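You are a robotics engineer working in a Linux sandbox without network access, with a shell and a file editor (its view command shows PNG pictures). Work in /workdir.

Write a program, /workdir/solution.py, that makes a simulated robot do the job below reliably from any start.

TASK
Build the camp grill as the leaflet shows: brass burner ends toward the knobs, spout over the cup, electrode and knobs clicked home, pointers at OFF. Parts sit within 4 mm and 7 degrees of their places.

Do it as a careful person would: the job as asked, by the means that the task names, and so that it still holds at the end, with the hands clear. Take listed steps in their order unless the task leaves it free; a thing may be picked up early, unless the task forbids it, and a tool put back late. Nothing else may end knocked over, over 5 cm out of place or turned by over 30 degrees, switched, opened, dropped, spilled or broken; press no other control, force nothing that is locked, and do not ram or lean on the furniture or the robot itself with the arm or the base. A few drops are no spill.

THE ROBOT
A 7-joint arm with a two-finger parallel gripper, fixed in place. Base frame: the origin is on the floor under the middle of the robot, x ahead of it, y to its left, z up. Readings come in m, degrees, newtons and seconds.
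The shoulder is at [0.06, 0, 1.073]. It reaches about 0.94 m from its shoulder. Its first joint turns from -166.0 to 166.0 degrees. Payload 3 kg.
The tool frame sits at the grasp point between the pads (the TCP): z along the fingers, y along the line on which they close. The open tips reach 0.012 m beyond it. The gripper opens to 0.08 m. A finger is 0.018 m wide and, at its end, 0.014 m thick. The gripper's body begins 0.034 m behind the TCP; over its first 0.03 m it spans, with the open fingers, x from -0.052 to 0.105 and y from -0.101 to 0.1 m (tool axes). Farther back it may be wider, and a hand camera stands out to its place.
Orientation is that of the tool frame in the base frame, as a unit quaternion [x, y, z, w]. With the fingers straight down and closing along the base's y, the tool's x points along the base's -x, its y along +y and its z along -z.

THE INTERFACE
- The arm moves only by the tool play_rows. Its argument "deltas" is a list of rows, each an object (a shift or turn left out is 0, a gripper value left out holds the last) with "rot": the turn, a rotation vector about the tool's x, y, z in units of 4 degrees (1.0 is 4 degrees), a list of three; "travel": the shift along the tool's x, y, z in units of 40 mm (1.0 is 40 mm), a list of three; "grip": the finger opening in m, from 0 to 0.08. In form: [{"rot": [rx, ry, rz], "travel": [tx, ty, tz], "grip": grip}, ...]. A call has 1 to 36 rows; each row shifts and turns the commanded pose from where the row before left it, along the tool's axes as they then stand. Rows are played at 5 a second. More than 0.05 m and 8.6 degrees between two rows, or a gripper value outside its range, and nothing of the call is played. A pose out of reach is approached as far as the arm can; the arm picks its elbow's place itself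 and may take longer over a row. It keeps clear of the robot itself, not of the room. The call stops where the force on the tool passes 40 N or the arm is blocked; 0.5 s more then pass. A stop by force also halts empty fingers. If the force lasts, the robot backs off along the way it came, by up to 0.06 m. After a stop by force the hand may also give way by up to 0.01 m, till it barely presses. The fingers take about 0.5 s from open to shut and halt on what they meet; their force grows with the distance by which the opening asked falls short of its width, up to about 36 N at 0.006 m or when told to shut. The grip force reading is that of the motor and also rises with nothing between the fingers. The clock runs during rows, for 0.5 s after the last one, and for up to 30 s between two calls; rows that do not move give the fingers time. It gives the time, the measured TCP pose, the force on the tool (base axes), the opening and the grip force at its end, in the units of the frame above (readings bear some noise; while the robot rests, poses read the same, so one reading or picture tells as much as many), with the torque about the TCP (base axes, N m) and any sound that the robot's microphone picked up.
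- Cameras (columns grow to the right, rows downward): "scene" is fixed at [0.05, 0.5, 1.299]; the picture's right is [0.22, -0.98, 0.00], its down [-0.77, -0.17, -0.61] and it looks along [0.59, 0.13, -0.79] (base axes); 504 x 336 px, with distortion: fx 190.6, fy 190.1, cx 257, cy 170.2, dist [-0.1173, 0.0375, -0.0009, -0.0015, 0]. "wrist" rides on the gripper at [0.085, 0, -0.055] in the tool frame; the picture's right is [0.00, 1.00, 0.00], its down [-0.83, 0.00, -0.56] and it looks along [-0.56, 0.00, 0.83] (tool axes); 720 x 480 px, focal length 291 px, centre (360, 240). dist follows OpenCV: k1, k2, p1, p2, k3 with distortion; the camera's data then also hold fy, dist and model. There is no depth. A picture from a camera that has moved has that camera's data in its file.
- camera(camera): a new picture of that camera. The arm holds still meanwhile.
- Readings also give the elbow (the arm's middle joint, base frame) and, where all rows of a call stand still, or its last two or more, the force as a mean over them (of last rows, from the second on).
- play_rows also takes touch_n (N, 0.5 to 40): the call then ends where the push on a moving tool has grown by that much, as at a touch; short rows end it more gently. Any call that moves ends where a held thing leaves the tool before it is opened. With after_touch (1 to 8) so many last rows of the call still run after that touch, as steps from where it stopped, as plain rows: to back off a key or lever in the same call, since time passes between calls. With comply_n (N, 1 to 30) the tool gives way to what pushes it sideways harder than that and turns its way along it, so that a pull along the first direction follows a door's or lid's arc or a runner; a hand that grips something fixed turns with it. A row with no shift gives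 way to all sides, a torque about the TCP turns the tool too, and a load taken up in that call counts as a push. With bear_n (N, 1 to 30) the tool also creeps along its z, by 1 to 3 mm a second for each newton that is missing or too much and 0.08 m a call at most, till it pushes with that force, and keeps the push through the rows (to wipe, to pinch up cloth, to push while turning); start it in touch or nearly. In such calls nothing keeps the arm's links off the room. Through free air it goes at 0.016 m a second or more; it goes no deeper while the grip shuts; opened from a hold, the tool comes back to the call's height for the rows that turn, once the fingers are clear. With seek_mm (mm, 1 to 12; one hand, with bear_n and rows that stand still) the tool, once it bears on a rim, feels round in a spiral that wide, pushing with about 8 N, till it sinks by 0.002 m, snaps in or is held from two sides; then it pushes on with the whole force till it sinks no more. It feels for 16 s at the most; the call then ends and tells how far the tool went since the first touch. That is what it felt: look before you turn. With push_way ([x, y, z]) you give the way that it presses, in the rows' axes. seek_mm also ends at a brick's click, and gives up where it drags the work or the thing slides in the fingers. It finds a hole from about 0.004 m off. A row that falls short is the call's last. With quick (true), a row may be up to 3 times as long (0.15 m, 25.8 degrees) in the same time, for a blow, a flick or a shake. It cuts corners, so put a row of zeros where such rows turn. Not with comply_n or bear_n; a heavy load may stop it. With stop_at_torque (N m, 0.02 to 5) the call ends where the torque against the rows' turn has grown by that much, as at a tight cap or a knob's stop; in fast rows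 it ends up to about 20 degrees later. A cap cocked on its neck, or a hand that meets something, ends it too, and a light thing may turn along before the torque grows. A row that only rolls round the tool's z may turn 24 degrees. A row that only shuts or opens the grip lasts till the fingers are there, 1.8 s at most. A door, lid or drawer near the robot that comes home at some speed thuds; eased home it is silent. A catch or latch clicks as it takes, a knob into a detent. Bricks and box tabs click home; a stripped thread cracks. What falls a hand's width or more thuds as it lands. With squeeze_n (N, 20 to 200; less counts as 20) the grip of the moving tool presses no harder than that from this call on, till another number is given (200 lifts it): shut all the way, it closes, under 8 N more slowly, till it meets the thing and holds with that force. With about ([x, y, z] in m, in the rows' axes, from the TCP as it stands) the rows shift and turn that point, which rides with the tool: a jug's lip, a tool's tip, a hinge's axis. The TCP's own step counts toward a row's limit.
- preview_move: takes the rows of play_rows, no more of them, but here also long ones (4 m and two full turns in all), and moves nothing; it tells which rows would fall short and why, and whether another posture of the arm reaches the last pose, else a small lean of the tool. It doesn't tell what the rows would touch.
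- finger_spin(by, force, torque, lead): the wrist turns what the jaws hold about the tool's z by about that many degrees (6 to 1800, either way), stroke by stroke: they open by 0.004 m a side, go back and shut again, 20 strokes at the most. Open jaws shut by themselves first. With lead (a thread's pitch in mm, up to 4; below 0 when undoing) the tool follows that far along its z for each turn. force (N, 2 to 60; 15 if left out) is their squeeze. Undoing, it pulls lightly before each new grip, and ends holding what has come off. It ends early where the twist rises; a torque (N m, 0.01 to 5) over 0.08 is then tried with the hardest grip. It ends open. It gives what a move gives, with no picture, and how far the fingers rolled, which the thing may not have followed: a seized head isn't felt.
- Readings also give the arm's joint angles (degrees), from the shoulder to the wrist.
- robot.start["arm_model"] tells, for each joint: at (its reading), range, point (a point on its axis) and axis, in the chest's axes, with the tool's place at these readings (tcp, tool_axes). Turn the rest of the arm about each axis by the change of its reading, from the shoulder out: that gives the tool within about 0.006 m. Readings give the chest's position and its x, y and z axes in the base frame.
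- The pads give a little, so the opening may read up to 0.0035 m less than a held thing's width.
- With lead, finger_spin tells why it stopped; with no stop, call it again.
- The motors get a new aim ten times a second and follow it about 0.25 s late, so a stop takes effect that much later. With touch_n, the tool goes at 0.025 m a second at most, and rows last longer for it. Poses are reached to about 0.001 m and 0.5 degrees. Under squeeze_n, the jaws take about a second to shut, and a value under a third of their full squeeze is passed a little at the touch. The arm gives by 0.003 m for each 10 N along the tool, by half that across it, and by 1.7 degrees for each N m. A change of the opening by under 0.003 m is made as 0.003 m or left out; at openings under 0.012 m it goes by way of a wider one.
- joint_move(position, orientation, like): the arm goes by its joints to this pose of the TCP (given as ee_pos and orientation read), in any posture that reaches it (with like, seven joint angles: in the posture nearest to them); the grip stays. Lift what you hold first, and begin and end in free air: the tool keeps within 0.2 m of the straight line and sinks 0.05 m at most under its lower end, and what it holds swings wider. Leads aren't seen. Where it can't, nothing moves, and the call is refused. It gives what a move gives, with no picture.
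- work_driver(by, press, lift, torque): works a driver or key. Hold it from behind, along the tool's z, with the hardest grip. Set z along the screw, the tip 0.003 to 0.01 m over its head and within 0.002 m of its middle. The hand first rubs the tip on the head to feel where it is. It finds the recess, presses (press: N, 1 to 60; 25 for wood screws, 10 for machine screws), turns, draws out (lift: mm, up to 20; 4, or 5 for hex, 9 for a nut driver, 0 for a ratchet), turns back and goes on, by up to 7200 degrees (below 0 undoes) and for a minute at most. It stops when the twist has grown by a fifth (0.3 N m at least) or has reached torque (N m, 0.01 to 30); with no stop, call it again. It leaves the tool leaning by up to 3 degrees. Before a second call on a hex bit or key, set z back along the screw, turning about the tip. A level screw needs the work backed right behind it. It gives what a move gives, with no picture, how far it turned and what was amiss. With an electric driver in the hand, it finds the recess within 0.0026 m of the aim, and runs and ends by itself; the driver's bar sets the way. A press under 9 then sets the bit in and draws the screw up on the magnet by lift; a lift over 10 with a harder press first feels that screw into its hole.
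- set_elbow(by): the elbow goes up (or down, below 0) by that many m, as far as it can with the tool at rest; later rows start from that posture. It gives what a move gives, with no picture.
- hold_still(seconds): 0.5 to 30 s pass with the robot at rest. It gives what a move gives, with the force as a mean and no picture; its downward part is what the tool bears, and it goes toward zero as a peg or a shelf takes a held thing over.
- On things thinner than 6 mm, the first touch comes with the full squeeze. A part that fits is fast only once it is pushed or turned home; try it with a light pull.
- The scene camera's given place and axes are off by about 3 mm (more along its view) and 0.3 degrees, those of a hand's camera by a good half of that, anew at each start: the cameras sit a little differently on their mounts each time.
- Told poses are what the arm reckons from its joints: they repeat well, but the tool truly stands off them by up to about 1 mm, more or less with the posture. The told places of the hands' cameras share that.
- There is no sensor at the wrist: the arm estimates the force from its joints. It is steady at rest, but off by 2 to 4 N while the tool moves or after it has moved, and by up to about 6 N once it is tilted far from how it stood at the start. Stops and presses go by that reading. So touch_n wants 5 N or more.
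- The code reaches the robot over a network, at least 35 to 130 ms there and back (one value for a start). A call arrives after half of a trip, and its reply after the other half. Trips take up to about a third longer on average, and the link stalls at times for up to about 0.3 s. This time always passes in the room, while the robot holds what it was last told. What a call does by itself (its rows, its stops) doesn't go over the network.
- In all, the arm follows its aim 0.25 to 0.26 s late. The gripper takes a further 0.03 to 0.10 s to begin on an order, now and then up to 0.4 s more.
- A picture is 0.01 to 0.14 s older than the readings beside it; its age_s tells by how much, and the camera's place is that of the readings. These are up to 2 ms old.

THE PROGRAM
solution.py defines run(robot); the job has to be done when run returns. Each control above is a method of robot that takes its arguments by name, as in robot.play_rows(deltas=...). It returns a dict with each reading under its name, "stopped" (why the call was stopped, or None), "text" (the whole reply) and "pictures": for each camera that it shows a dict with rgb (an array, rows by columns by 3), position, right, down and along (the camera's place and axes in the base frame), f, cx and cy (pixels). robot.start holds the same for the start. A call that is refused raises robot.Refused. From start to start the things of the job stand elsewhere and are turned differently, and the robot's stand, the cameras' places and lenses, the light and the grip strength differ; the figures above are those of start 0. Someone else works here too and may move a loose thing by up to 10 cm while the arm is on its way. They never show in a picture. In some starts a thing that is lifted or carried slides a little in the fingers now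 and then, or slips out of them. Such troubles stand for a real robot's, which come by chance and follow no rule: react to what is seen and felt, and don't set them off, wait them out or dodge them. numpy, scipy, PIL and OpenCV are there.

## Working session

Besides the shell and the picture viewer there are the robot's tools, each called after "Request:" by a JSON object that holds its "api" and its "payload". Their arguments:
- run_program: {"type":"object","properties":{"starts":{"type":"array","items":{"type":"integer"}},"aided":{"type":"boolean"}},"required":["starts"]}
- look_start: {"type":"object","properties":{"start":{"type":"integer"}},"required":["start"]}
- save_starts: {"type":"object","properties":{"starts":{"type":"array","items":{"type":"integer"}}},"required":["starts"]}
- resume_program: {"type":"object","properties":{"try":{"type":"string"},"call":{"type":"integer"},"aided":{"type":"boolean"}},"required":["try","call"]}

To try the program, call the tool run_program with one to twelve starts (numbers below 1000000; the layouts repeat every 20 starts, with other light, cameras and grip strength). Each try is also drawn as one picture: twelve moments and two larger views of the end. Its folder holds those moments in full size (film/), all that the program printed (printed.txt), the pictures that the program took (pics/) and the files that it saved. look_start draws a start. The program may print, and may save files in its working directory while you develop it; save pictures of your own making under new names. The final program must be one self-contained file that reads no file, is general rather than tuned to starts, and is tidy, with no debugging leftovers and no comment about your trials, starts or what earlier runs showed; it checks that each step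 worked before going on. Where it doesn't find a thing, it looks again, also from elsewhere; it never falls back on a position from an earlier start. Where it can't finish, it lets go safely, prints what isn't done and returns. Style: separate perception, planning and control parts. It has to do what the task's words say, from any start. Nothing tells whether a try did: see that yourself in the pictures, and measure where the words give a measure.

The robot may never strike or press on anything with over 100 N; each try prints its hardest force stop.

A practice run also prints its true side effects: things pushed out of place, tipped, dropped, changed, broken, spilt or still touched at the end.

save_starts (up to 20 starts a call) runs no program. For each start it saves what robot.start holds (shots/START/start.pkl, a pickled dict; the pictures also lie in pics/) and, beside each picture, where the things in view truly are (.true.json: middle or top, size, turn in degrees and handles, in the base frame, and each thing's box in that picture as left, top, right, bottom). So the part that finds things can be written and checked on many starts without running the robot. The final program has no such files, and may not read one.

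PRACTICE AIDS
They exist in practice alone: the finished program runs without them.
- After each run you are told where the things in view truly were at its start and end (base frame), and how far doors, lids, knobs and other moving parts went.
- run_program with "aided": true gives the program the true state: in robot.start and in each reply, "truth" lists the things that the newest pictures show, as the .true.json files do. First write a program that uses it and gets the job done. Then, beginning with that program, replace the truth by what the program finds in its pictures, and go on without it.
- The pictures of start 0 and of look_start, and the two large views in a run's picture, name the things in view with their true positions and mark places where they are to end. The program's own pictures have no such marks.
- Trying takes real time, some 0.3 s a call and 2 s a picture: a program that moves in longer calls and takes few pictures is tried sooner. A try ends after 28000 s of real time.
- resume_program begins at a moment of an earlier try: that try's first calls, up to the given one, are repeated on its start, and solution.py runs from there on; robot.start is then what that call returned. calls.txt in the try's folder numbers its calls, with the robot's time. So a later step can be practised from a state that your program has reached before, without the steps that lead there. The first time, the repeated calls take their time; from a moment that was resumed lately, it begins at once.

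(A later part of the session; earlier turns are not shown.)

```bash
cd /workdir && cat src/25_kinds.py src/27_relief.py src/30_fit.py
```

```text
# ----------------------------------------------------------------------------
# Models: how each kind of thing rests, is gripped and is seated
# ----------------------------------------------------------------------------

def tool_down(heading, pitch=0.0):
    """Fingers down with the camera looking toward heading; pitch leans the fingers that way."""
    return turn(z=heading) @ turn(y=180 - pitch)


@dataclass(eq=False)
class Grip:
    tool: np.ndarray            # the tool's pose in the part's frame
    width: float
    cost: float = 0.0
    tilt: float = 0.0           # how far the part is tipped up while it is carried
    bottoms: bool = False       # the fingertips go down till they touch
    becomes: "Grip" = None      # the grip that results, if the fingers turn the part as they shut

    @property
    def result(self):
        return self.becomes or self


@dataclass(eq=False)
class Kind:
    name: str
    shape: Shape
    count: int = 1
    span: float = 360.0         # the turn after which it looks the same
    round: bool = False
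    packed: tuple = (frame(),)  # how it may lie in its tray
    rests: tuple = (frame(),)   # how it may lie on a level top
    leans: tuple = ()           # how else it may end up after a fall
    floor: float = None         # the height of its floor, if parts may be laid on that
    grips: tuple = ()
    spare_grips: tuple = ()     # those that only serve to lay it down elsewhere
    presses: tuple = ()         # where the fingertips may rest on it to slide it
    seats: tuple = ()           # its places in the firebox's frame
    stands: tuple = ()          # places there from which a lying one can be taken to its seat
    entry: float = 0.0          # how far above its seat it meets its guides
    way_in: tuple = ()          # the poses through which it goes into its guides, in the seat's frame
    aside: float = 0.0          # how far from the side the first close look is taken
    squeeze: float = 200.0
    push: float = 0.0           # the force that clicks it home


def turned_alike(kind, pose, step=30):
    """The poses at which a part sits just as well as at this one; a round one is turned in steps."""
    return [pose @ turn(z=angle) for angle in np.arange(0, 360, step if kind.round else kind.span)]


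def pinches(points, headings, width, pitches=(0,), cost=0.0, reach_cost=0.01):
    """Grips from above; those near the part's middle and with an upright tool cost least."""
    return [Grip(shift(*point) @ tool_down(heading, pitch), width,
                 cost + reach_cost * np.hypot(*point[:2]) + abs(pitch) / 30)
            for point in points for heading in headings for pitch in pitches]


def pinches_all_round(centre, headings, width, depths):
    """Grips from every side about the closing line, with the tool's point so far short of the centre."""
    return [Grip(shift(*centre) @ tool_down(heading, pitch) @ shift(z=-depth), width, depth / 10)
            for heading in headings for pitch in range(0, 360, 15) for depth in depths]


def lying(rest, grips):
    """Grips that are told for a part lying as in rest, in the part's own frame."""
    return [replace(grip, tool=inverse(rest) @ grip.tool) for grip in grips]


ALONG_Y, ALONG_X, ALL_ROUND = (0, 180), (90, 270), range(0, 360, 30)
LEANS = (0, -10, 10, -20, 20)
ON_ITS_SIDE = shift(0, 22, 6.5) @ turn(x=90)


def electrode_kind():
    """A lying electrode is first stood in a post. A hemmed-in one is pinched by its ends, above its pins."""
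    across = [Grip(shift(0, -along, 14 + abs(pitch) / 6.5) @ tool_down(90, pitch), 13, abs(pitch) / 30 + abs(along - 2) / 10)
              for along in (2, 6, -2) for pitch in (0, -10, 10, 20)]
    off_middle = [Grip(shift(0, -along, FINGER_TIP + tip) @ tool_down(heading), 13, abs(along) / 10 + tip / 5)
                  for along in (1, 6, 10, 14, 17, -4, -8, -12, -15) for heading in ALONG_X for tip in (2, 5, 8)]
    by_ends = [Grip(shift(0, -0.75, 6.5) @ tool_down(heading, pitch) @ shift(aside, 0, -FINGER_TIP - above), 26.5,
                    above + abs(pitch) / 40 + (aside / 6) ** 2, bottoms=True)
               for heading, pitch, above, aside in grid_of(ALONG_Y, range(-30, 31, 10), (2.8, 4.2), (0, -3.5, 3.5, -6, 6))]
    return Kind("electrode", electrode_shape(), round=True, packed=(shift(z=2), ON_ITS_SIDE), rests=(ON_ITS_SIDE,),
                leans=[turn(x=angle) for angle in (0, 25, 50, 70, 110, 130, 155, 180)],
                grips=pinches([(0, 0, 29)], ALL_ROUND, 13, (0, -15, 15)) + lying(ON_ITS_SIDE, across),
                spare_grips=lying(ON_ITS_SIDE, off_middle + by_ends), seats=(shift(0, 0, 22.5),), entry=9, push=25,
                stands=[shift(x, y, POST_TOP - 9.5) for x, y in POSTS])


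def tipped(angle):
    """The plate in its own frame, opened like a lid about its back pins, or its front pins for an angle below 0."""
    hinge = shift(0, 78 * np.sign(angle), 2.5)
    return raised(hinge, 10 * np.sin(np.radians(abs(angle)))) @ turn(x=-angle) @ inverse(hinge)


def plate_grips():
    """Held level by its rim the plate pries the fingers open, so it is carried hanging."""
    return [Grip(shift(x, 86 * side, 26) @ tool_down(heading), 4, (40 - tilt) / 8 + (x / 25) ** 2, -side * tilt, True)
            for x, side in ((0, 1), (-25, 1), (25, 1), (-20, -1), (20, -1), (-35, -1), (35, -1))
            for heading in ALONG_Y for tilt in (40, 34, 28, 22, 15)]


def scoop(grip, angle):
    """The grip for a guard that lies flat: one finger comes in under its top edge and lifts it to the other."""
    edge = shift(0, 0, 68)
    tool = edge @ turn(x=-angle) @ shift(0, 34.5 * np.sign(angle)) @ inverse(edge) @ grip.tool
    return Grip(tool, 72, grip.cost + 2, becomes=grip)


def guard_kind(name, length):
    """A guard has little play lengthwise: one corner goes in first and is slid to its channel's end.

    One that lies flat is pinched by its edges and laid across a corner of the plate, to be scooped up from there.
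    """
    seats, corner = GUARD_SEATS[length], shift(length / 2)
    slanted = corner @ turn(y=np.degrees(7 / length)) @ inverse(corner)
    way_in = [shift(x, 0, z) @ slanted for x, z in ((-3, 26), (-3, 18), (2.2, 18))] + [shift(2.2, 0, 10), shift(0, 0, 8)]
    points = grid_of(np.linspace(22 - length / 2, length / 2 - 22, 7), (0,), (61,))
    grips = [grip for pitch in (12, 22, 0, -12, 32, -22, 42)
             for grip in pinches(points, ALONG_Y, 2.8, (pitch,), (abs(pitch - 12) - abs(pitch)) / 30, 0.025)]
    scoops = [scoop(grip, angle) for grip in grips for angle in (20, -20, 31, -31) if abs(grip.tool[0, 3]) < 30]
    flat = [shift(z=1.4) @ turn(x=90) @ turn(z=angle) @ shift(z=-34) for angle in (0, 180)]
    by_edges = [Grip(shift(x, 34 * np.sign(roll), tip) @ turn(x=roll) @ shift(0, -34 * np.sign(roll), FINGER_TIP) @ tool_down(heading),
                     68 - roll ** 2 / 120, abs(x) / 15 + tip / 2 + abs(roll) / 20, bottoms=True)
                for x, heading, tip, roll in grid_of((0, -15, 15, -30, 30), ALONG_Y, (0.8, 1.8), (0, -7, 7, -14, 14))]
    presses = pinches([(0, 0, 2.8 + FINGER_TIP)], ALONG_X, 60) + pinches([(0, 0, 2.8 + FINGER_TIP)], ALONG_Y, 20, cost=0.5)
    stands = [shift(105 * x, 75 * y, PLATE_SEAT + 30) @ turn(z=np.degrees(np.arctan2(x, -y)) + skew) @ flat[0]
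              for x, y, skew in grid_of(SIDES, SIDES, (0, -20, 20, -40, 40))]
    return Kind(name, guard_shape(length), len(seats), 180, rests=flat[:1], grips=grips + scoops,
                leans=[turn(x=angle) for angle in (0, 15, 30, 45, 135, 150, 165)],
                spare_grips=lying(flat[0], by_edges) + lying(flat[1], by_edges),
                presses=lying(flat[0], presses) + lying(flat[1], presses),
                seats=seats, stands=stands, entry=22, way_in=way_in, aside=60)


PLATE_SEAT = 73.3
FIREBOX = Kind("firebox", firebox_shape())
LEAFLET = Kind("leaflet", leaflet_shape())
BURNER_TRAY = Kind("burner tray", tray_shape(260, 130), floor=TRAY_FLOOR)
PLATE_TRAY = Kind("plate tray", tray_shape(270, 190, holder=True), floor=TRAY_FLOOR)
ELECTRODE = electrode_kind()
BURNER = Kind("burner", burner_shape(), 2, rests=[turn(x=angle) for angle in (0, 90, 180, 270)],
              grips=pinches(grid_of((0, -20, 20, -40, 40), (0,), (16,)), ALONG_Y, 20, LEANS),
              seats=[shift(0, 45 * side, 29) for side in SIDES], entry=11)
SHIELD = Kind("flame shield", shield_shape(), 2, 180, rests=[turn(x=angle) for angle in (0, 156)],
              grips=pinches(grid_of((0, -25, 25, -50, 50), (0,), (14,)), ALONG_Y, 40)
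              + pinches(grid_of((0, -25, 25, -50, 50), (0,), (15.2,)), ALONG_Y, 40, (-10, 10), 0.6),
              presses=pinches([(0, 14 * side, 16.7 + FINGER_TIP) for side in SIDES], ALONG_X, 70, LEANS),
              seats=[shift(0, 45 * side, 52) for side in SIDES], entry=10)
CUP = Kind("grease cup", cup_shape(), span=180,
           rests=[frame(), turn(x=90), turn(x=-90), turn(y=90), turn(y=-90), turn(x=180)],
           grips=pinches([(0, 0, 31)], ALONG_X, 55.2, LEANS)
           + pinches([(-27, 0, 31), (27, 0, 31)], ALONG_X, 1.2, LEANS, 1.0)
           + pinches([(0, -19, 31), (0, 19, 31)], ALONG_Y, 1.2, LEANS, 1.0),
           spare_grips=pinches_all_round((0, 0, 18), ALONG_X, 55.2, (4, 12))
           + pinches_all_round((0, 0, 18), ALONG_Y, 39.2, (4, 12)),
           seats=(shift(0, -118, 29),), entry=16, squeeze=20)
KNOB = Kind("knob", knob_shape(), 2,
            rests=[frame(), turn(x=131), turn(x=-131), turn(x=180), *(turn(x=90) @ turn(z=angle) for angle in ALL_ROUND)],
            grips=pinches([(0, 0, 31.8)], ALONG_Y, 11) + pinches([(0, 0, 15)], ALL_ROUND, 33, cost=1.5),
            spare_grips=pinches_all_round((0, 0, 9), range(0, 360, 15), 33, (0, 6)),
            seats=[shift(165, 45 * side, 61.5) for side in SIDES], entry=14, push=25)
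PLATE = Kind("cooking plate", plate_shape(), floor=12.7, grips=plate_grips(), seats=(shift(z=PLATE_SEAT),), entry=9)
SHORT_GUARD = guard_kind("short wind guard", 130)
LONG_GUARD = guard_kind("long wind guard", 190)

ORDER = (ELECTRODE, BURNER, SHIELD, CUP, KNOB, PLATE, LONG_GUARD, SHORT_GUARD)
# ----------------------------------------------------------------------------
# Geometry: free space above the table
# ----------------------------------------------------------------------------

class Relief:
    """How high things stand over each square mm. What is above it can also leave straight up."""

    BORDER = 90

    def __init__(self, things, heading):
        local = [(shape, turn(z=-heading) @ pose) for shape, pose in things]
        outline = np.vstack([apply(pose, shape.hull) for shape, pose in local])[:, :2]
        corner = outline.min(0) - self.BORDER
        self.to_map = shift(*-corner) @ turn(z=-heading)
        heights = np.full((outline.max(0) + self.BORDER - corner).astype(int), TABLE_TOP, np.float32)
        for shape, pose in things:
            for planes, corners in zip(shape.planes, shape.corners):
                self._stamp(heights, planes @ inverse(self.to_map @ pose), apply(self.to_map @ pose, corners))
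        self.maps = {0: heights}

    @staticmethod
    def _stamp(heights, planes, corners):
        low, high = np.floor(corners.min(0)).astype(int), np.ceil(corners.max(0)).astype(int) + 1
        x, y = np.ogrid[low[0]:high[0], low[1]:high[1]]
        top, bottom = corners[:, 2].max() + 0 * (x + y), corners[:, 2].min() + 0 * (x + y)
        for a, b, c, d in planes:
            level = (0.3 * np.hypot(a, b) - d - a * x - b * y) / (c if abs(c) > 1e-6 else 1e-6)
            top, bottom = (np.minimum(top, level), bottom) if c > -1e-6 else (top, np.maximum(bottom, level))
        patch = heights[low[0]:high[0], low[1]:high[1]]
        patch[:] = np.maximum(patch, np.where(top >= bottom, top, 0))

    def _heights(self, x, y, margin):
        """The height at these places of the map, with all things widened by the margin."""
        if margin not in self.maps:
            self.maps[margin] = cv2.dilate(self.maps[0], np.ones((2 * margin + 1,) * 2, np.uint8))
        rows, columns = self.maps[0].shape
        return self.maps[margin].take(np.clip(x + 0.5, 0, rows - 1).astype(np.int32) * columns
                                      + np.clip(y + 0.5, 0, columns - 1).astype(np.int32))

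    def room(self, poses, points, *margins):
        """For each margin and pose, how far the points stay above things widened by that margin."""
        poses, points = (self.to_map @ np.reshape(poses, (-1, 4, 4))).astype(np.float32), np.float32(points).T
        rooms = []
        for some in np.array_split(poses, len(poses) * points.shape[1] // 200000 + 1):
            x, y, z = (some[:, :3, :3] @ points + some[:, :3, 3:]).transpose(1, 0, 2)
            rooms.append([(z - self._heights(x, y, margin)).min(1) for margin in margins])
        return np.hstack(rooms)

    def dropped(self, spots, feet, margin, settles):
        """The poses of a body let down over each spot; one that settles tips till it is lowest."""
        centres = np.float32(apply(self.to_map, np.c_[spots, np.zeros(len(spots))])).T
        offsets, feet = np.float32(feet @ self.to_map[:3, :3].T), np.float32(feet)
        lifts = self._heights(offsets[:, :1] + centres[0], offsets[:, 1:2] + centres[1], margin) - feet[:, 2:]
        heights, slopes = lifts.max(0), np.zeros((len(spots), 2), np.float32)
        uneven = np.flatnonzero(np.ptp(lifts + feet[:, 2:], axis=0) > 2 if settles else [])
        lifts, along = lifts[:, uneven], np.float32(np.linalg.svd(feet[:, :2])[2])
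        for step, way in product((0.3, 0.2, 0.1, 0.05, 0.025), (along[0], -along[0], along[1], -along[1])):
            tipped_lifts = lifts - (feet[:, :2] @ (step * way))[:, None]
            lower = tipped_lifts.max(0) < heights[uneven] - 0.1
            lifts[:, lower] = tipped_lifts[:, lower]
            heights[uneven[lower]] = lifts[:, lower].max(0)
            slopes[uneven[lower]] += step * way
        poses = np.tile(np.eye(4), (len(spots), 1, 1))
        poses[:, :3, 3] = np.c_[spots, heights]
        if len(uneven):
            poses[uneven, :3, :3] = Rotation.from_rotvec(np.c_[slopes[uneven, ::-1] * (1, -1), 0 * uneven]).as_matrix()
        return poses
# ----------------------------------------------------------------------------
# Perception: fitting the models to pictures
# ----------------------------------------------------------------------------

NOMINAL_MOUNT = frame(unit([[0, 1, 0], [-0.827, 0, -0.5623], [-0.5623, 0, 0.827]]).T, (85, 0, -55))

# Bounds of log(red / green), log(green / blue) and log(green), with the table as white.
COLOURS = {
    "dark": ((-0.15, -0.20, -4.00), (0.10, 0.08, -0.70)),
    "steel": ((-0.10, -0.12, -0.70), (0.10, 0.14, 1.00)),
    "white": ((-0.10, -0.10, -0.40), (0.12, 0.20, 1.00)),
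    "red": ((0.50, -0.20, -2.00), (1.20, 0.15, -0.30)),
    "tan": ((0.12, 0.23, -1.00), (0.26, 0.42, 0.00)),
    "brass": ((0.18, 0.75, -1.30), (0.50, 2.20, 0.40)),
    "orange": ((0.25, 0.50, -0.45), (0.50, 1.20, 0.70)),
}
COLOUR_BLUR = (0.05, 0.08, 0.2)


class Lens:
    """What is learnt about the wrist camera in a run: its place on the tool and its white."""

    def __init__(self):
        self.mount = NOMINAL_MOUNT
        self.white = np.full(3, 150.0)

    def likeness(self, rgb, colour):
        """How well raw pixel values match a named colour, from 0 to 1."""
        level = np.log((rgb + 4) / (self.white + 4)).astype(np.float32)
        features = (level[..., 0] - level[..., 1], level[..., 1] - level[..., 2], level[..., 1])
        excess = sum((np.maximum(np.maximum(low - value, value - high), 0) / blur) ** 2
                     for value, low, high, blur in zip(features, *COLOURS[colour], COLOUR_BLUR))
        return np.exp(-0.5 * excess)


class View:
    """A wrist picture with the tool's pose and the finger opening that go with it."""

    def __init__(self, picture, tool, opening, lens):
        self.rgb = np.asarray(picture["rgb"])
        self.focal = float(picture["f"])
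        self.centre = np.array([picture["cx"], picture["cy"]], float) - 0.5
        self.tool, self.opening, self.lens = tool, opening, lens
        self.size = np.array(self.rgb.shape[1::-1])
        self.gain = 200.0 / max(np.percentile(self.rgb[::4, ::4], 95), 20.0)
        self.image = cv2.GaussianBlur(self.rgb.astype(np.float32) * np.float32(self.gain), (0, 0), 0.6)
        self.riders = [(finger_shape(opening, 1.2), frame())]      # what rides on the tool and hides things
        self.fresh = np.ones(self.rgb.shape[:2], np.uint8)          # the pixels whose edges count

    @property
    def camera(self):
        return self.tool @ self.lens.mount

    def pixels(self, in_camera):
        return in_camera[..., :2] / np.maximum(in_camera[..., 2:], 1.0) * self.focal + self.centre

    def project(self, points):
        return self.pixels(apply(inverse(self.camera), points))

    def contains(self, pixels, border=4):
        return ((pixels > border) & (pixels < self.size - (border + 1, border + 14))).all(-1)

    def shows(self, points, others=()):
        """Which points of the base frame are in the picture, with nothing known in front."""
        shown = self.contains(self.project(points))
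        for shape, pose in [*((shape, self.tool @ pose) for shape, pose in self.riders), *others]:
            if shown.any():
                local = inverse(pose)
                shown[shown] = ~shape.hides(apply(local, self.camera[:3, 3]), apply(local, points[shown]), 0.3)
        return shown

    def colours(self, points):
        return sample(self.image, self.project(points)[None])[0] / self.gain


def sample(image, pixels):
    return cv2.remap(image, np.ascontiguousarray(pixels, np.float32), None, cv2.INTER_LINEAR,
                     borderMode=cv2.BORDER_REPLICATE)


def visible_edges(view, shape, pose, others=(), reach=2):
    """The model's edge points that the view should show: points, pixels, normals, indices."""
    to_camera = inverse(view.camera) @ pose
    eye = inverse(to_camera)[:3, 3]
    points, tangents = shape.edges_from(eye)
    pixels = view.pixels(apply(to_camera, points))
    along = view.pixels(apply(to_camera, points + tangents)) - pixels
    depth = apply(to_camera, points)[:, 2]
    keep = view.contains(pixels) & (np.linalg.norm(along, axis=1) * depth > 0.2 * view.focal)
    keep[:len(shape.fine)] &= ~shape.fine | (reach * depth[:len(shape.fine)] < 1.6 * view.focal)
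    keep[keep] = view.fresh[tuple(np.round(pixels[keep]).astype(int).T[::-1])] > 0
    keep[keep] = view.shows(apply(pose, points[keep]), others)
    keep[keep] = ~shape.hides(eye, points[keep])
    along = unit(along[keep])
    return points[keep], pixels[keep], np.c_[-along[:, 1], along[:, 0]], np.flatnonzero(keep)


def unexplained(view, things):
    """The view without the edges that the known things account for."""
    rest = copy(view)
    rest.fresh = view.fresh.copy()
    for k, (shape, pose) in enumerate(things):
        _, pixels, normals, _ = visible_edges(view, shape, pose, things[:k] + things[k + 1:])
        along = 4 * normals[:, ::-1] * (1, -1)
        cv2.polylines(rest.fresh, list(np.round(np.stack([pixels - along, pixels + along], 1)).astype(np.int32)), False, 0, 3)
    return rest


def nearest_edges(view, pixels, normals, reach):
    """Along each normal, the offset in pixels of the likeliest edge, and its strength."""
    steps = np.arange(-reach - 1.0, reach + 1.01, 0.5)
    line = pixels[:, None] + steps[None, :, None] * normals[:, None]
    along = np.c_[normals[:, 1], -normals[:, 0]][:, None]
    profile = sum(sample(view.image, line + k * along) for k in (-1.5, -0.5, 0.5, 1.5)) / 4
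    slope = np.linalg.norm(profile[:, 2:] - profile[:, :-2], axis=2) / np.sqrt(3)
    left, middle, right = slope[:, :-2], slope[:, 1:-1], slope[:, 2:]
    merit = np.sqrt(middle) * np.exp(-(steps[2:-2] / reach) ** 2) * ((middle >= left) & (middle > right))
    best = np.arange(len(pixels)), merit.argmax(1)
    bend = np.minimum(left[best] - 2 * middle[best] + right[best], -1e-6)
    offset = steps[2:-2][best[1]] + np.clip(0.25 * (left[best] - right[best]) / bend, -0.25, 0.25)
    level = profile[:, 2:-2].mean(2)[best]
    return offset, np.where(merit[best] > 0, middle[best] * np.sqrt(120.0 / (level + 20.0)), 0.0)


def match_edges(view, shape, pose, reach, others=()):
    """For each edge point: its place, how a shift moves it across the edge, the gap, a weight."""
    points, pixels, normals, _ = visible_edges(view, shape, pose, others, reach)
    if not len(points):
        return np.zeros((0, 3)), np.zeros((0, 3)), np.zeros(0), np.zeros(0)
    offset, strength = nearest_edges(view, pixels, normals, reach)
    seen = apply(inverse(view.camera) @ pose, points)
    slope = np.c_[normals, -(normals * seen[:, :2]).sum(1) / seen[:, 2]] * view.focal / seen[:, 2:]
    return apply(pose, points), slope @ view.camera[:3, :3].T, offset, np.clip((strength - 1.5) / 6.0, 0.0, 1.0)


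def match_all(views, shape, pose, reach, others=()):
    matches = [match_edges(view, shape, pose, reach, others) for view in views]
    return [np.concatenate(column) for column in zip(*matches)]


def by_twist(points, slope, pivot):
    """How a twist of the thing in the frame pivot moves its edge points."""
    slope = slope @ pivot[:3, :3]
    return np.c_[slope, np.radians(np.cross(apply(inverse(pivot), points), slope))]


def robust_solve(matrix, offset, weight, slack, home, scale):
    """Least squares, held toward home, that discounts edges which disagree with the rest."""
    stiffness = 1.0 / np.asarray(slack, float) ** 2
    step = np.zeros(matrix.shape[1])
    for _ in range(5):
        trust = weight / (1 + ((offset - matrix @ step) / scale) ** 2) ** 2
        normal = matrix.T @ (matrix * trust[:, None]) + np.diag(stiffness)
        step = np.linalg.solve(normal, matrix.T @ (trust * offset) + stiffness * home)
    return step


def fit_pose(views, shape, pose, slack, reaches=(6, 4, 3, 2, 2), others=(), pivot=None, anchor=None):
    """Moves the pose till the model's edges lie on those of the pictures.

    slack tells, for the six freedoms of the frame pivot, how far the thing is likely off anchor.
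    """
    anchor = pose if anchor is None else anchor
    pivot = shift(*apply(anchor, shape.middle)) if pivot is None else pivot
    for reach in reaches:
        points, slope, offset, weight = match_all(views, shape, pose, reach, others)
        home = to_twist(inverse(pivot) @ anchor @ inverse(pose) @ pivot)
        step = robust_solve(by_twist(points, slope, pivot), offset, weight, slack, home, 0.5 * reach)
        pose = pivot @ from_twist(step) @ inverse(pivot) @ pose
    return pose


def edge_support(views, shape, pose, others=()):
    """The share of the edges in view that the pictures confirm, and their number."""
    _, _, offset, weight = match_all(views, shape, pose, 2.5, others)
    agreement = np.sqrt(weight) * np.exp(-(offset / 1.2) ** 2)
    return agreement.sum() / max(len(offset), 1), len(offset)


def colour_support(views, shape, pose, others=()):
    """How well the least matching of the model's colours in view is confirmed."""
    found = {}
    for colour, points in shape.paints:
        for view in views:
            facing = points[~shape.hides(apply(inverse(pose), view.camera[:3, 3]), points, -0.8)]
            shown = apply(pose, facing)[view.shows(apply(pose, facing), others)]
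            if len(shown):
                found.setdefault(colour, []).extend(view.lens.likeness(view.colours(shown), colour))
    return min((np.mean(values) for values in found.values()), default=0.0 if shape.paints else 1.0)


def support(views, shape, pose, others=(), colourless=0.4):
    """From 0 to 1, how well the pictures bear out that the thing is at this pose."""
    share, count = edge_support(views, shape, pose, others)
    in_view = min(1.0, count / min(len(shape.points) / 4, 100))
    return share * in_view * min(1.0, colourless + colour_support(views, shape, pose, others))


def calibrate(views, shape, pose):
    """Finds the camera's place on the tool from views of a thing that stands on the table."""
    lens, count = views[0].lens, len(views)
    anchor = planar(*pose[:2, 3], TABLE_TOP, yaw_of(pose))
    told, cameras = [view.tool for view in views], [view.camera for view in views]
    for reach in (10, 8, 8, 6, 6, 5, 4, 3, 3, 2, 2, 2):
        play = (0.1, 0.1, 0.1, 0.02, 0.02, 0.02) if reach > 5 else (0.4, 0.4, 0.4, 0.05, 0.05, 0.05)
        slack = np.r_[20, 20, 0.3, 0.05, 0.05, 5, 3, 3, 3, 0.4, 0.4, 0.4, np.tile(play, count)]
        equations = []
        for number, view in enumerate(views):
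            points, slope, offset, weight = match_edges(view, shape, pose, reach)
            by_camera = -by_twist(points, slope, view.camera)
            by_view = np.kron(np.eye(count)[number], by_camera)
            equations.append((np.c_[by_twist(points, slope, pose), by_camera, by_view], offset, weight))
        home = [inverse(pose) @ anchor, inverse(lens.mount) @ NOMINAL_MOUNT]
        home += [inverse(camera) @ tool @ lens.mount for camera, tool in zip(cameras, told)]
        step = robust_solve(*(np.concatenate(column) for column in zip(*equations)), slack,
                            np.concatenate([to_twist(way) for way in home]), 0.5 * reach).reshape(-1, 6)
        pose, lens.mount = pose @ from_twist(step[0]), lens.mount @ from_twist(step[1])
        cameras = [camera @ from_twist(step[1]) @ from_twist(own) for camera, own in zip(cameras, step[2:])]
        for view, camera in zip(views, cameras):
            view.tool = camera @ inverse(lens.mount)
    return pose


def table_white(views, points):
    """The colour of the bare table: the light share of what is seen at these points."""
    colours = np.vstack([view.colours(points[view.shows(points)]) for view in views])
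    level = colours.min(1)
    low, high = np.percentile(level, [65, 90])
    return np.median(colours[(level >= low) & (level <= high)], 0)
```

```bash
cd /workdir && cat src/35_search.py src/40_world.py
```

```text
# ----------------------------------------------------------------------------
# Perception: searching a stretch of the table for a thing
# ----------------------------------------------------------------------------

class Overview:
    """Views laid flat on level planes over a square, to try a model at all its places at once."""

    DIRECTIONS = 18

    def __init__(self, views, centre, half_width, cell):
        self.views, self.cell = views, cell
        self.count = 2 * int(half_width / cell)
        self.corner = np.array(centre[:2]) - (self.count - 1) / 2 * cell
        self.masks = [self._clear_pixels(view) for view in views]
        self.layers = {}

    @staticmethod
    def _clear_pixels(view):
        mask = np.zeros(view.rgb.shape[:2], np.float32)
        mask[3:-16, 3:-3] = 1
        for shape, pose in view.riders:
            for corners in shape.corners:
                outline = cv2.convexHull(view.project(apply(view.tool @ pose, corners)).astype(np.int32))
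                cv2.fillConvexPoly(mask, outline, 0)
        return cv2.erode(mask, np.ones((5, 5))) * view.fresh

    def _flat(self, view, image, height, fineness):
        """The image on the level plane, with fineness pixels to a cell."""
        size = self.cell / fineness
        origin = self.corner - (self.cell - size) / 2
        plane = inverse(view.camera)[:3] @ [[size, 0, origin[0]], [0, size, origin[1]], [0, 0, height], [0, 0, 1]]
        lens = np.array([[view.focal, 0, view.centre[0]], [0, view.focal, view.centre[1]], [0, 0, 1]])
        flat = cv2.warpPerspective(image, lens @ plane, (self.count * fineness,) * 2,
                                   flags=cv2.INTER_LINEAR | cv2.WARP_INVERSE_MAP)
        if image.ndim == 2:
            steps = np.arange(self.count * fineness)
            flat *= plane[2, 0] * steps + plane[2, 1] * steps[:, None] + plane[2, 2] > 40
        return flat

    def _edges(self, view, height):
        """Edge strength, from 0 to 1, as a complex number at twice the edge's angle."""
        flat = np.sqrt(self._flat(view, view.image, height, 2) + 10)
        dx, dy = (cv2.Sobel(flat, cv2.CV_32F, *order, scale=0.125) for order in ((1, 0), (0, 1)))
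        xx, yy, xy = (cv2.transform(a * b, np.ones((1, 3))) for a, b in ((dx, dx), (dy, dy), (dx, dy)))
        vector = np.dstack([yy - xx, -2 * xy]) / (xx + yy + 0.15)[..., None]
        vector = cv2.resize(cv2.GaussianBlur(vector, (0, 0), 1.0), (self.count,) * 2, interpolation=cv2.INTER_AREA)
        return vector[..., 0] + 1j * vector[..., 1]

    def layer(self, colour, height):
        """The map of a colour, or of the edges where colour is None, over all views."""
        if (colour, height) not in self.layers:
            total, weights = np.zeros((self.count,) * 2, np.float32), 0.02
            for view, mask in zip(self.views, self.masks):
                weight = self._flat(view, mask, height, 1)
                if not weight.any():
                    continue
                if colour is None:
                    found = self._edges(view, height)
                else:
                    found = view.lens.likeness(self._flat(view, view.image, height, 1) / view.gain, colour)
                total, weights = total + weight * found, weights + weight
            self.layers[colour, height] = (total / weights).astype(np.float32 if colour else np.complex64)
        return self.layers[colour, height]

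    def _facing(self, colour, height, angle):
        """The same map, with only the edges that run at this angle."""
        step = 0 if colour else round(angle / np.pi * self.DIRECTIONS) % self.DIRECTIONS
        if (colour, height, step) not in self.layers:
            facing = self.layer(colour, height) * np.exp(-2j * np.pi * step / self.DIRECTIONS)
            self.layers[colour, height, step] = facing.real.astype(np.float32)
        return self.layers[colour, height, step]

    def _probes(self, shape, rest, number):
        """What a thing at rest shows from above: (colour, point, edge angle, weight)."""
        eye = apply(inverse(rest), (0, 0, 1e4))
        points, tangents = shape.edges_from(eye)
        tangents = tangents @ rest[:3, :3].T
        keep = (np.abs(tangents[:, 2]) < 0.75) & ~shape.hides(eye, points)
        keep[:len(shape.fine)] &= ~shape.fine
        chosen = np.flatnonzero(keep)[::keep.sum() // number + 1]
        probes = [(None, apply(rest, points[k]), np.arctan2(tangents[k, 1], tangents[k, 0]), 2 / len(chosen))
                  for k in chosen]
        spots = {}
        for colour, points in shape.paints:
            for point in points[~shape.hides(eye, points, -0.8)]:
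                spots.setdefault(colour, []).append(apply(rest, point))
        return probes + [(colour, point, 0.0, 1 / len(points) / len(spots))
                         for colour, points in spots.items() for point in points]

    def _yaws(self, points, span):
        radius = np.linalg.norm(points[:, :2], axis=1).max() / self.cell
        return np.linspace(0, span, int(np.radians(span) * radius / 1.5) + 4, endpoint=False)

    @staticmethod
    def _peaks(score, number):
        rows, columns = np.nonzero(score >= cv2.dilate(score, np.ones((7, 7))))
        order = np.argsort(-score[rows, columns])[:number]
        return zip(rows[order], columns[order])

    def likely_poses(self, shape, rest, span, number):
        """The best few poses of a thing that lies as in rest, turned by up to span."""
        probes, count = self._probes(shape, rest, 120), self.count
        points = np.array([probe[1] for probe in probes])
        heights = [int(4 * round(z / 4)) for z in points[:, 2]]
        best, best_yaw = np.full((count, count), -1.0, np.float32), np.zeros((count, count))
        for yaw in self._yaws(points, span):
            score = np.zeros((count, count), np.float32)
            cells = np.round(apply(turn(z=yaw), points)[:, :2] / self.cell).astype(int)
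            for (colour, _, angle, weight), (dx, dy), height in zip(probes, cells, heights):
                found = self._facing(colour, height, angle + np.radians(yaw))
                target = score[max(0, -dy):count - max(0, dy), max(0, -dx):count - max(0, dx)]
                target += np.float32(weight) * found[max(0, dy):count + min(0, dy), max(0, dx):count + min(0, dx)]
            best_yaw[score > best] = yaw
            best = np.maximum(best, score)
        return [planar(*(self.corner + self.cell * np.array([x, y])), 0, best_yaw[y, x]) @ rest
                for y, x in self._peaks(best, number)]

    def _score(self, probes, poses, yaw):
        """How well the maps bear out the probes at each of the poses."""
        score, levels = np.zeros(len(poses), np.float32), np.arange(TABLE_TOP, TABLE_TOP + 160, 4)
        to_cells = np.diag([1 / self.cell, 1 / self.cell, 1 / 4, 1]) @ shift(*-self.corner, -TABLE_TOP)
        poses = np.float32(np.ascontiguousarray((to_cells @ poses)[:, :3].transpose(1, 2, 0)))
        for colour, point, angle, weight in probes:
            if colour not in self.layers:
                self.layers[colour] = np.array([self.layer(colour, height) for height in levels])
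            x, y, z = (np.float32([*point, 1]) @ poses + 0.5).astype(np.int32)
            found = self.layers[colour].ravel().take((z * self.count + y) * self.count + x, mode="clip")
            score += np.float32(weight) * (found if colour else (found * np.complex64(np.exp(-2j * (angle + yaw)))).real)
        return score

    def fallen_poses(self, shape, rest, span, relief, settles, number):
        """The same for a thing that has come down on whatever stands there: (score, pose)."""
        rest = shift(*-apply(rest, shape.middle)) @ rest
        probes, (feet, spacing) = self._probes(shape, rest, 60), underside(shape, rest)
        spots = self.corner + self.cell * grid_of(*[np.arange(self.count)] * 2)[:, ::-1]
        best, best_poses = np.full(len(spots), -1.0, np.float32), np.zeros((len(spots), 4, 4))
        for yaw in self._yaws(feet, span):
            poses = relief.dropped(spots, apply(turn(z=yaw), feet), spacing, settles) @ turn(z=yaw)
            score = self._score(probes, poses, np.radians(yaw))
            best_poses[score > best] = poses[score > best]
            best = np.maximum(best, score)
        cells = [y * self.count + x for y, x in self._peaks(best.reshape(self.count, -1), number)]
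        return [(best[cell], best_poses[cell] @ rest) for cell in cells]


def underside(shape, rest):
    """Points a little within the outline on the underside of a thing at rest, and half their spacing."""
    size = np.ptp(apply(rest, shape.hull), axis=0)[:2]
    spacing = np.clip(np.sqrt(size.prod() / 50), 6, 24)
    points = apply(rest, shape.skin(spacing / 2))
    points[:, :2] *= np.clip(1 - (spacing + 3) / size, 0.05, 1)
    points = points[np.argsort(points[:, 2])]
    return points[np.unique(np.round(points[:, :2] / spacing), axis=0, return_index=True)[1]], int(spacing / 2)


RESTING = (6, 6, 0.1, 0.1, 0.1, 4)


def overlap(shape, a, b):
    """Whether a thing at pose b would have its middle within one at pose a."""
    middle = apply(inverse(a) @ b, shape.middle)
    return bool(((middle > shape.hull.min(0) - 4) & (middle < shape.hull.max(0) + 4)).all())


def half_turned(shape, pose):
    pivot = shift(*apply(pose, shape.middle))
    return pivot @ turn(z=180) @ inverse(pivot) @ pose


def crowded(shape, pose, others):
    """Whether a thing at this pose would reach well into one of the others."""
    points = apply(pose, shape.middle + 0.8 * (shape.points - shape.middle))
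    return any(other.touches(apply(inverse(place), points), -0.8) for other, place in others)


def ranked(views, kind, guesses, others, reach=4, slack=RESTING):
    """The guesses fitted to the views, as (support, pose), best first and each place once."""
    found = []
    for pose in guesses:
        pose = fit_pose(views, kind.shape, pose, slack, (reach, 4, 3, 2), others)
        if not crowded(kind.shape, pose, others):
            found.append((support(views, kind.shape, pose, others), pose))
    distinct = []
    for quality, pose in sorted(found, key=lambda entry: -entry[0]):
        if not any(overlap(kind.shape, better, pose) for _, better in distinct):
            distinct.append((quality, pose))
    return distinct


def candidates(overview, kind, rests, others, number=6):
    """Where in the overview a thing of this kind may be, lying as in one of the rests."""
    guesses = [pose for rest in rests for pose in overview.likely_poses(kind.shape, rest, kind.span, number)]
    if kind.span > 180:
        guesses += [half_turned(kind.shape, pose) for pose in guesses]
    return ranked(overview.views, kind, guesses, others, 2 * overview.cell)


def resting_on(floor, shape, pose):
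    """The pose, with the thing's middle over the origin and its lowest point at the height floor."""
    return shift(*-apply(pose, shape.middle)[:2], floor - apply(pose, shape.hull)[:, 2].min()) @ pose
# ----------------------------------------------------------------------------
# Perception: what stands where
# ----------------------------------------------------------------------------

BEYOND_DOUBT, SURELY_FOUND, FOUND, STILL_THERE, WORTH_A_LOOK = 0.75, 0.58, 0.45, 0.38, 0.22
HELD_FAST, SLID = (0.3, 0.2, 0.4, 0.15, 0.15, 0.2), (0.7, 0.3, 1.0, 0.3, 1.0, 0.3)
UNMOVED, STANDING = (0.3, 0.3, 0.1, 0.02, 0.02, 0.05), (5, 5, 0.3, 0.05, 0.05, 4)
ASKEW, FALLEN = (5, 5, 3, 3, 3, 4), (6, 6, 6, 8, 8, 8)
ROUND_ABOUT = np.vstack([ring_points(np.zeros(3), UP, radius, count)[0] for radius, count in ((7, 6), (14, 10))])
WORK_AREA = (400.0, 380.0), 620.0
CLIPS = [(tray, guard, shift(x, y, TRAY_FLOOR)) for tray, guard, length
         in ((PLATE_TRAY, LONG_GUARD, 190), (BURNER_TRAY, SHORT_GUARD, 130)) for x, y in GUARD_CLIPS[length]]
PACKED_IN = {PLATE: PLATE_TRAY, CUP: PLATE_TRAY, KNOB: PLATE_TRAY, ELECTRODE: PLATE_TRAY,
             SHIELD: BURNER_TRAY, BURNER: BURNER_TRAY}


def as_handed_over(kind):
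    """A tray with the wind guards in its clips."""
    shape = Shape(4)
    shape.attach(kind.shape, frame(), True)
    for tray, guard, clip in CLIPS:
        if tray is kind:
            shape.attach(guard.shape, clip, True)
    return replace(kind, shape=shape)


@dataclass(eq=False)
class Thing:
    kind: Kind
    pose: np.ndarray
    seat: int = None            # the number of the kind's seat, once it is in place
    support: float = 0.0

    @property
    def middle(self):
        return apply(self.pose, self.kind.shape.middle)


class World:
    """The things on the table, as last seen."""

    def __init__(self):
        self.things = []

    def all(self, kind):
        return [thing for thing in self.things if thing.kind is kind]

    def one(self, kind):
        return next(iter(self.all(kind)), None)

    def loose(self, kind):
        return [thing for thing in self.all(kind) if thing.seat is None]

    def free_seats(self, kind):
        return [seat for seat in range(len(kind.seats)) if all(thing.seat != seat for thing in self.all(kind))]

    def others(self, *left_out):
        return [(thing.kind.shape, thing.pose) for thing in self.things if thing not in left_out]

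    def seat_pose(self, kind, seat):
        return self.one(FIREBOX).pose @ kind.seats[seat]

    def seated_in(self, thing):
        return [part for part in self.things if part.seat is not None and thing.kind is FIREBOX]

    def base_of(self, thing):
        return thing if thing.seat is None else self.one(FIREBOX)

    def lying_on(self, thing):
        """The loose parts whose middles are over the firebox, a tray or the plate."""
        if thing.kind is not FIREBOX and not thing.kind.floor:
            return []
        low, high = thing.kind.shape.hull.min(0), thing.kind.shape.hull.max(0) + (0, 0, 100)
        middles = {part: apply(inverse(thing.pose), part.middle) for part in self.things
                   if part.kind.grips and part.seat is None and part is not thing}
        return [part for part, middle in middles.items() if ((middle > low) & (middle < high)).all()]

    def place(self, thing, pose):
        """Notes a thing's new pose; the parts in it go along, and those on it if it has truly moved."""
        for part in self.seated_in(thing) + self.lying_on(thing) * int(gap(pose, thing.pose)[0] > 2.5):
            part.pose = pose @ inverse(thing.pose) @ part.pose
        thing.pose = pose

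    def scene(self, thing, marked=(PLATE,)):
        """The thing's shape, and what else there is. The firebox or a tray is one body with the parts in it."""
        is_tray = thing.kind in (PLATE_TRAY, BURNER_TRAY)
        parts, shape = self.lying_on(thing) if is_tray else self.seated_in(thing), Shape(4)
        for part in [thing, *parts]:
            shape.attach(part.kind.shape, inverse(thing.pose) @ part.pose, part is thing or is_tray or part.kind in marked)
        return shape, self.others(thing, *parts)

    def refit(self, thing, views, reach=8):
        """Fits a thing anew near where it was last seen; tells whether it is there."""
        def fitted(guess, slack, doubt):
            pose = fit_pose(views, shape, guess, slack, (reach, (reach + 3) / 2, 3, 2, 2), others)
            return support(views, shape, pose, others, 0.75) - doubt, pose

        (shape, others), is_part = self.scene(thing), bool(thing.kind.grips)
        guesses = [(thing.pose, 0.0)]
        if is_part and thing.kind.span > 180 and thing.seat is None:
            guesses.append((half_turned(shape, thing.pose), 0.02))
        slacks = [(STANDING, 0.0), (ASKEW, 0.12)] if is_part else [(UNMOVED, 0.0), (STANDING, 0.06)]
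        found = [fitted(guess, slack, doubt + handicap) for (guess, handicap), (slack, doubt) in product(guesses, slacks)]
        if max(quality for quality, _ in found) < SURELY_FOUND and reach > 4:
            found += [fitted(shift(*offset) @ thing.pose, STANDING, 0.1) for offset in ROUND_ABOUT]
            found += [fitted(raised(thing.pose, height), ASKEW, 0.12) for height in (-12, -6, 6, 12) if is_part]
        thing.support, pose = max(found, key=lambda entry: entry[0])
        if thing.support > STILL_THERE:
            self.place(thing, pose)
            if len(views) > 1 and any(part.kind is PLATE for part in self.seated_in(thing)):
                self._fit_under_plate(thing, views)
        return thing.support > STILL_THERE

    def refresh(self, thing, views):
        """Takes out a small error in a thing's pose, if the views show enough of it."""
        if self.in_view(thing, views):
            self.refit(thing, views, 4)

    def _fit_under_plate(self, firebox, views):
        """The plate has play on its posts; views from several sides tell where the firebox itself is."""
        (shape, others), plate = self.scene(firebox, ()), self.one(PLATE)
        poses = [fit_pose(views, shape, firebox.pose @ shift(x, y), UNMOVED, (3, 2, 2), others, anchor=firebox.pose)
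                 for x, y in grid_of((0, -2, 2), (0, -2, 2))]
        plate_pose = plate.pose
        self.place(firebox, max(poses, key=lambda pose: edge_support(views, shape, pose, others)[0]
                                - 0.02 * gap(pose, firebox.pose)[0]))
        plate.pose = plate_pose

    def add(self, kind, found, needed=FOUND):
        for quality, pose in found:
            if quality > needed and len(self.all(kind)) < kind.count:
                if not any(overlap(kind.shape, thing.pose, pose) for thing in self.all(kind)):
                    self.things.append(Thing(kind, pose))

    def find_furnishings(self, views):
        """Finds the firebox, the leaflet and the two trays."""
        overview = Overview(views, *WORK_AREA, 4.0)
        for kind in (FIREBOX, LEAFLET):
            if not self.all(kind):
                self.add(kind, candidates(overview, kind, [shift(z=TABLE_TOP)], self.others(), 4))
        kinds = [kind for kind in (PLATE_TRAY, BURNER_TRAY) if not self.all(kind)]
        options = [candidates(overview, as_handed_over(kind), [shift(z=TABLE_TOP)], self.others(), 4) for kind in kinds]
        choices = [choice for choice in product(*options)
                   if len(choice) < 2 or not overlap(PLATE_TRAY.shape, choice[0][1], choice[1][1])]
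        best = max(choices, key=lambda choice: sum(quality for quality, _ in choice), default=())
        for kind, (quality, pose) in zip(kinds, best):
            self.add(kind, [(quality + 0.1, pose)])

    def settle(self, thing, views):
        """Fits a tray or the leaflet closely, before anything has been taken from it."""
        shape, others = as_handed_over(thing.kind).shape, self.others(thing)
        poses = [fit_pose(views, shape, thing.pose @ shift(x, y), RESTING, (3, 2, 2), others)
                 for x, y in grid_of((0, -3, 3), (0, -3, 3))]
        thing.pose = max(poses, key=lambda pose: edge_support(views, shape, pose, others)[0])

    def clips(self, kind):
        return [self.one(tray).pose @ clip for tray, guard, clip in CLIPS if guard is kind and self.all(tray)]

    def find_parts(self, views):
        """Looks for the parts that are missing, in and round the trays they are packed in."""
        for kind in self.missing():
            self.add(kind, ranked(views, kind, self.clips(kind), self.others()))
        overviews = {tray: Overview(views, self.one(tray).pose[:3, 3], 300, 2.0)
                     for tray in (PLATE_TRAY, BURNER_TRAY) if self.all(tray)}
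        for kind, tray in PACKED_IN.items():
            if tray in overviews and len(self.all(kind)) < kind.count:
                rests = [raised(rest, TABLE_TOP + TRAY_FLOOR) for rest in kind.packed]
                self.add(kind, candidates(overviews[tray], kind, rests, self.others()))

    def missing(self):
        return [kind for kind in ORDER if len(self.all(kind)) < kind.count]

    def in_view(self, thing, views):
        shape, others = self.scene(thing)
        return edge_support(views, shape, thing.pose, others)[1] > min(len(shape.points) / 2, 150)

    def find_moved(self, thing, views):
        """Looks for the firebox, a tray or the leaflet round where it stood; tells whether it was found."""
        shape, others = self.scene(thing)
        found = candidates(Overview(views, thing.pose[:3, 3], 360, 3.0), replace(thing.kind, shape=shape),
                           [shift(z=TABLE_TOP)], others if thing.kind is FIREBOX else [])
        found = [pose for quality, pose in found if gap(pose, thing.pose)[0] < 160 and quality > STILL_THERE]
        if found:
            turned = thing.kind.floor and gap(found[0], thing.pose)[1] > 90
            self.place(thing, found[0] @ turn(z=180 * bool(turned)))
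        return bool(found)

    def strays(self, kind, views, centre, half_width):
        """Where a part may be that has fallen any way up on whatever is near: (support, pose), best first."""
        others, long = self.others(), np.ptp(kind.shape.hull, axis=0).max() > 100
        overview = Overview([unexplained(view, others) for view in views], centre, half_width, 4.0 if long else 2.5)
        relief = Relief(others, 0)
        found = [entry for rest in (*kind.rests, *kind.leans) for entry in overview.fallen_poses(
            kind.shape, rest, 360, relief, long and any(rest is known for known in kind.rests), 6)]
        homes = [*self.clips(kind), *(self.seat_pose(kind, seat) for seat in self.free_seats(kind))]
        return self.judge(kind, views, homes + [pose for _, pose in sorted(found, key=lambda entry: -entry[0])[:50]])

    def judge(self, kind, views, guesses):
        """Fits guesses at a fallen part to the edges that no known thing accounts for."""
        others = self.others()
        return ranked([unexplained(view, others) for view in views], kind, guesses, others, 6, FALLEN)

    def as_noted(self, thing, views):
        return self.refit(thing, views) and self.sits_well(thing)

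    def sits_well(self, thing):
        """Whether a part that was seated is still near enough to its seat."""
        if thing.seat is None:
            return True
        shape, seat = thing.kind.shape, self.seat_pose(thing.kind, thing.seat)
        angle = min(gap(thing.pose, pose)[1] for pose in turned_alike(thing.kind, seat, 2))
        return np.linalg.norm(thing.middle - apply(seat, shape.middle)) < 3.5 and angle < 6


def find_in_hand(view, shape, expected):
    """How well the picture bears out a held thing, and its pose in the tool frame; it may have slid."""
    def fitted(guess, slack, doubt):
        pose = fit_pose([view], shape, view.tool @ guess, slack, (4, 4, 3, 2, 2), pivot=view.tool)
        return support([view], shape, pose, colourless=0.75) - doubt, inverse(view.tool) @ pose

    down = -view.tool[2, :3] * (1, 0, 1)
    slides = [*(shift(*way * down) for way in (-2, 0, 2, 4, 6, 9, 12)), *(shift(way) for way in (-3, -1.5, 1.5, 3)),
              *(turn(y=angle) for angle in (-8, -4, 4, 8))]
    found = [fitted(expected, HELD_FAST, 0.0), *(fitted(slide @ expected, SLID, 0.1) for slide in slides)]
    if max(quality for quality, _ in found) < SURELY_FOUND:
        found += [fitted(shift(x, 0, z) @ turn(y=angle) @ expected, SLID, 0.15)
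                  for x, z, angle in grid_of(np.arange(-10, 11, 2.5), (-3, 0, 3, 6), (-12, 0, 12))]
    return max(found, key=lambda entry: entry[0])
```

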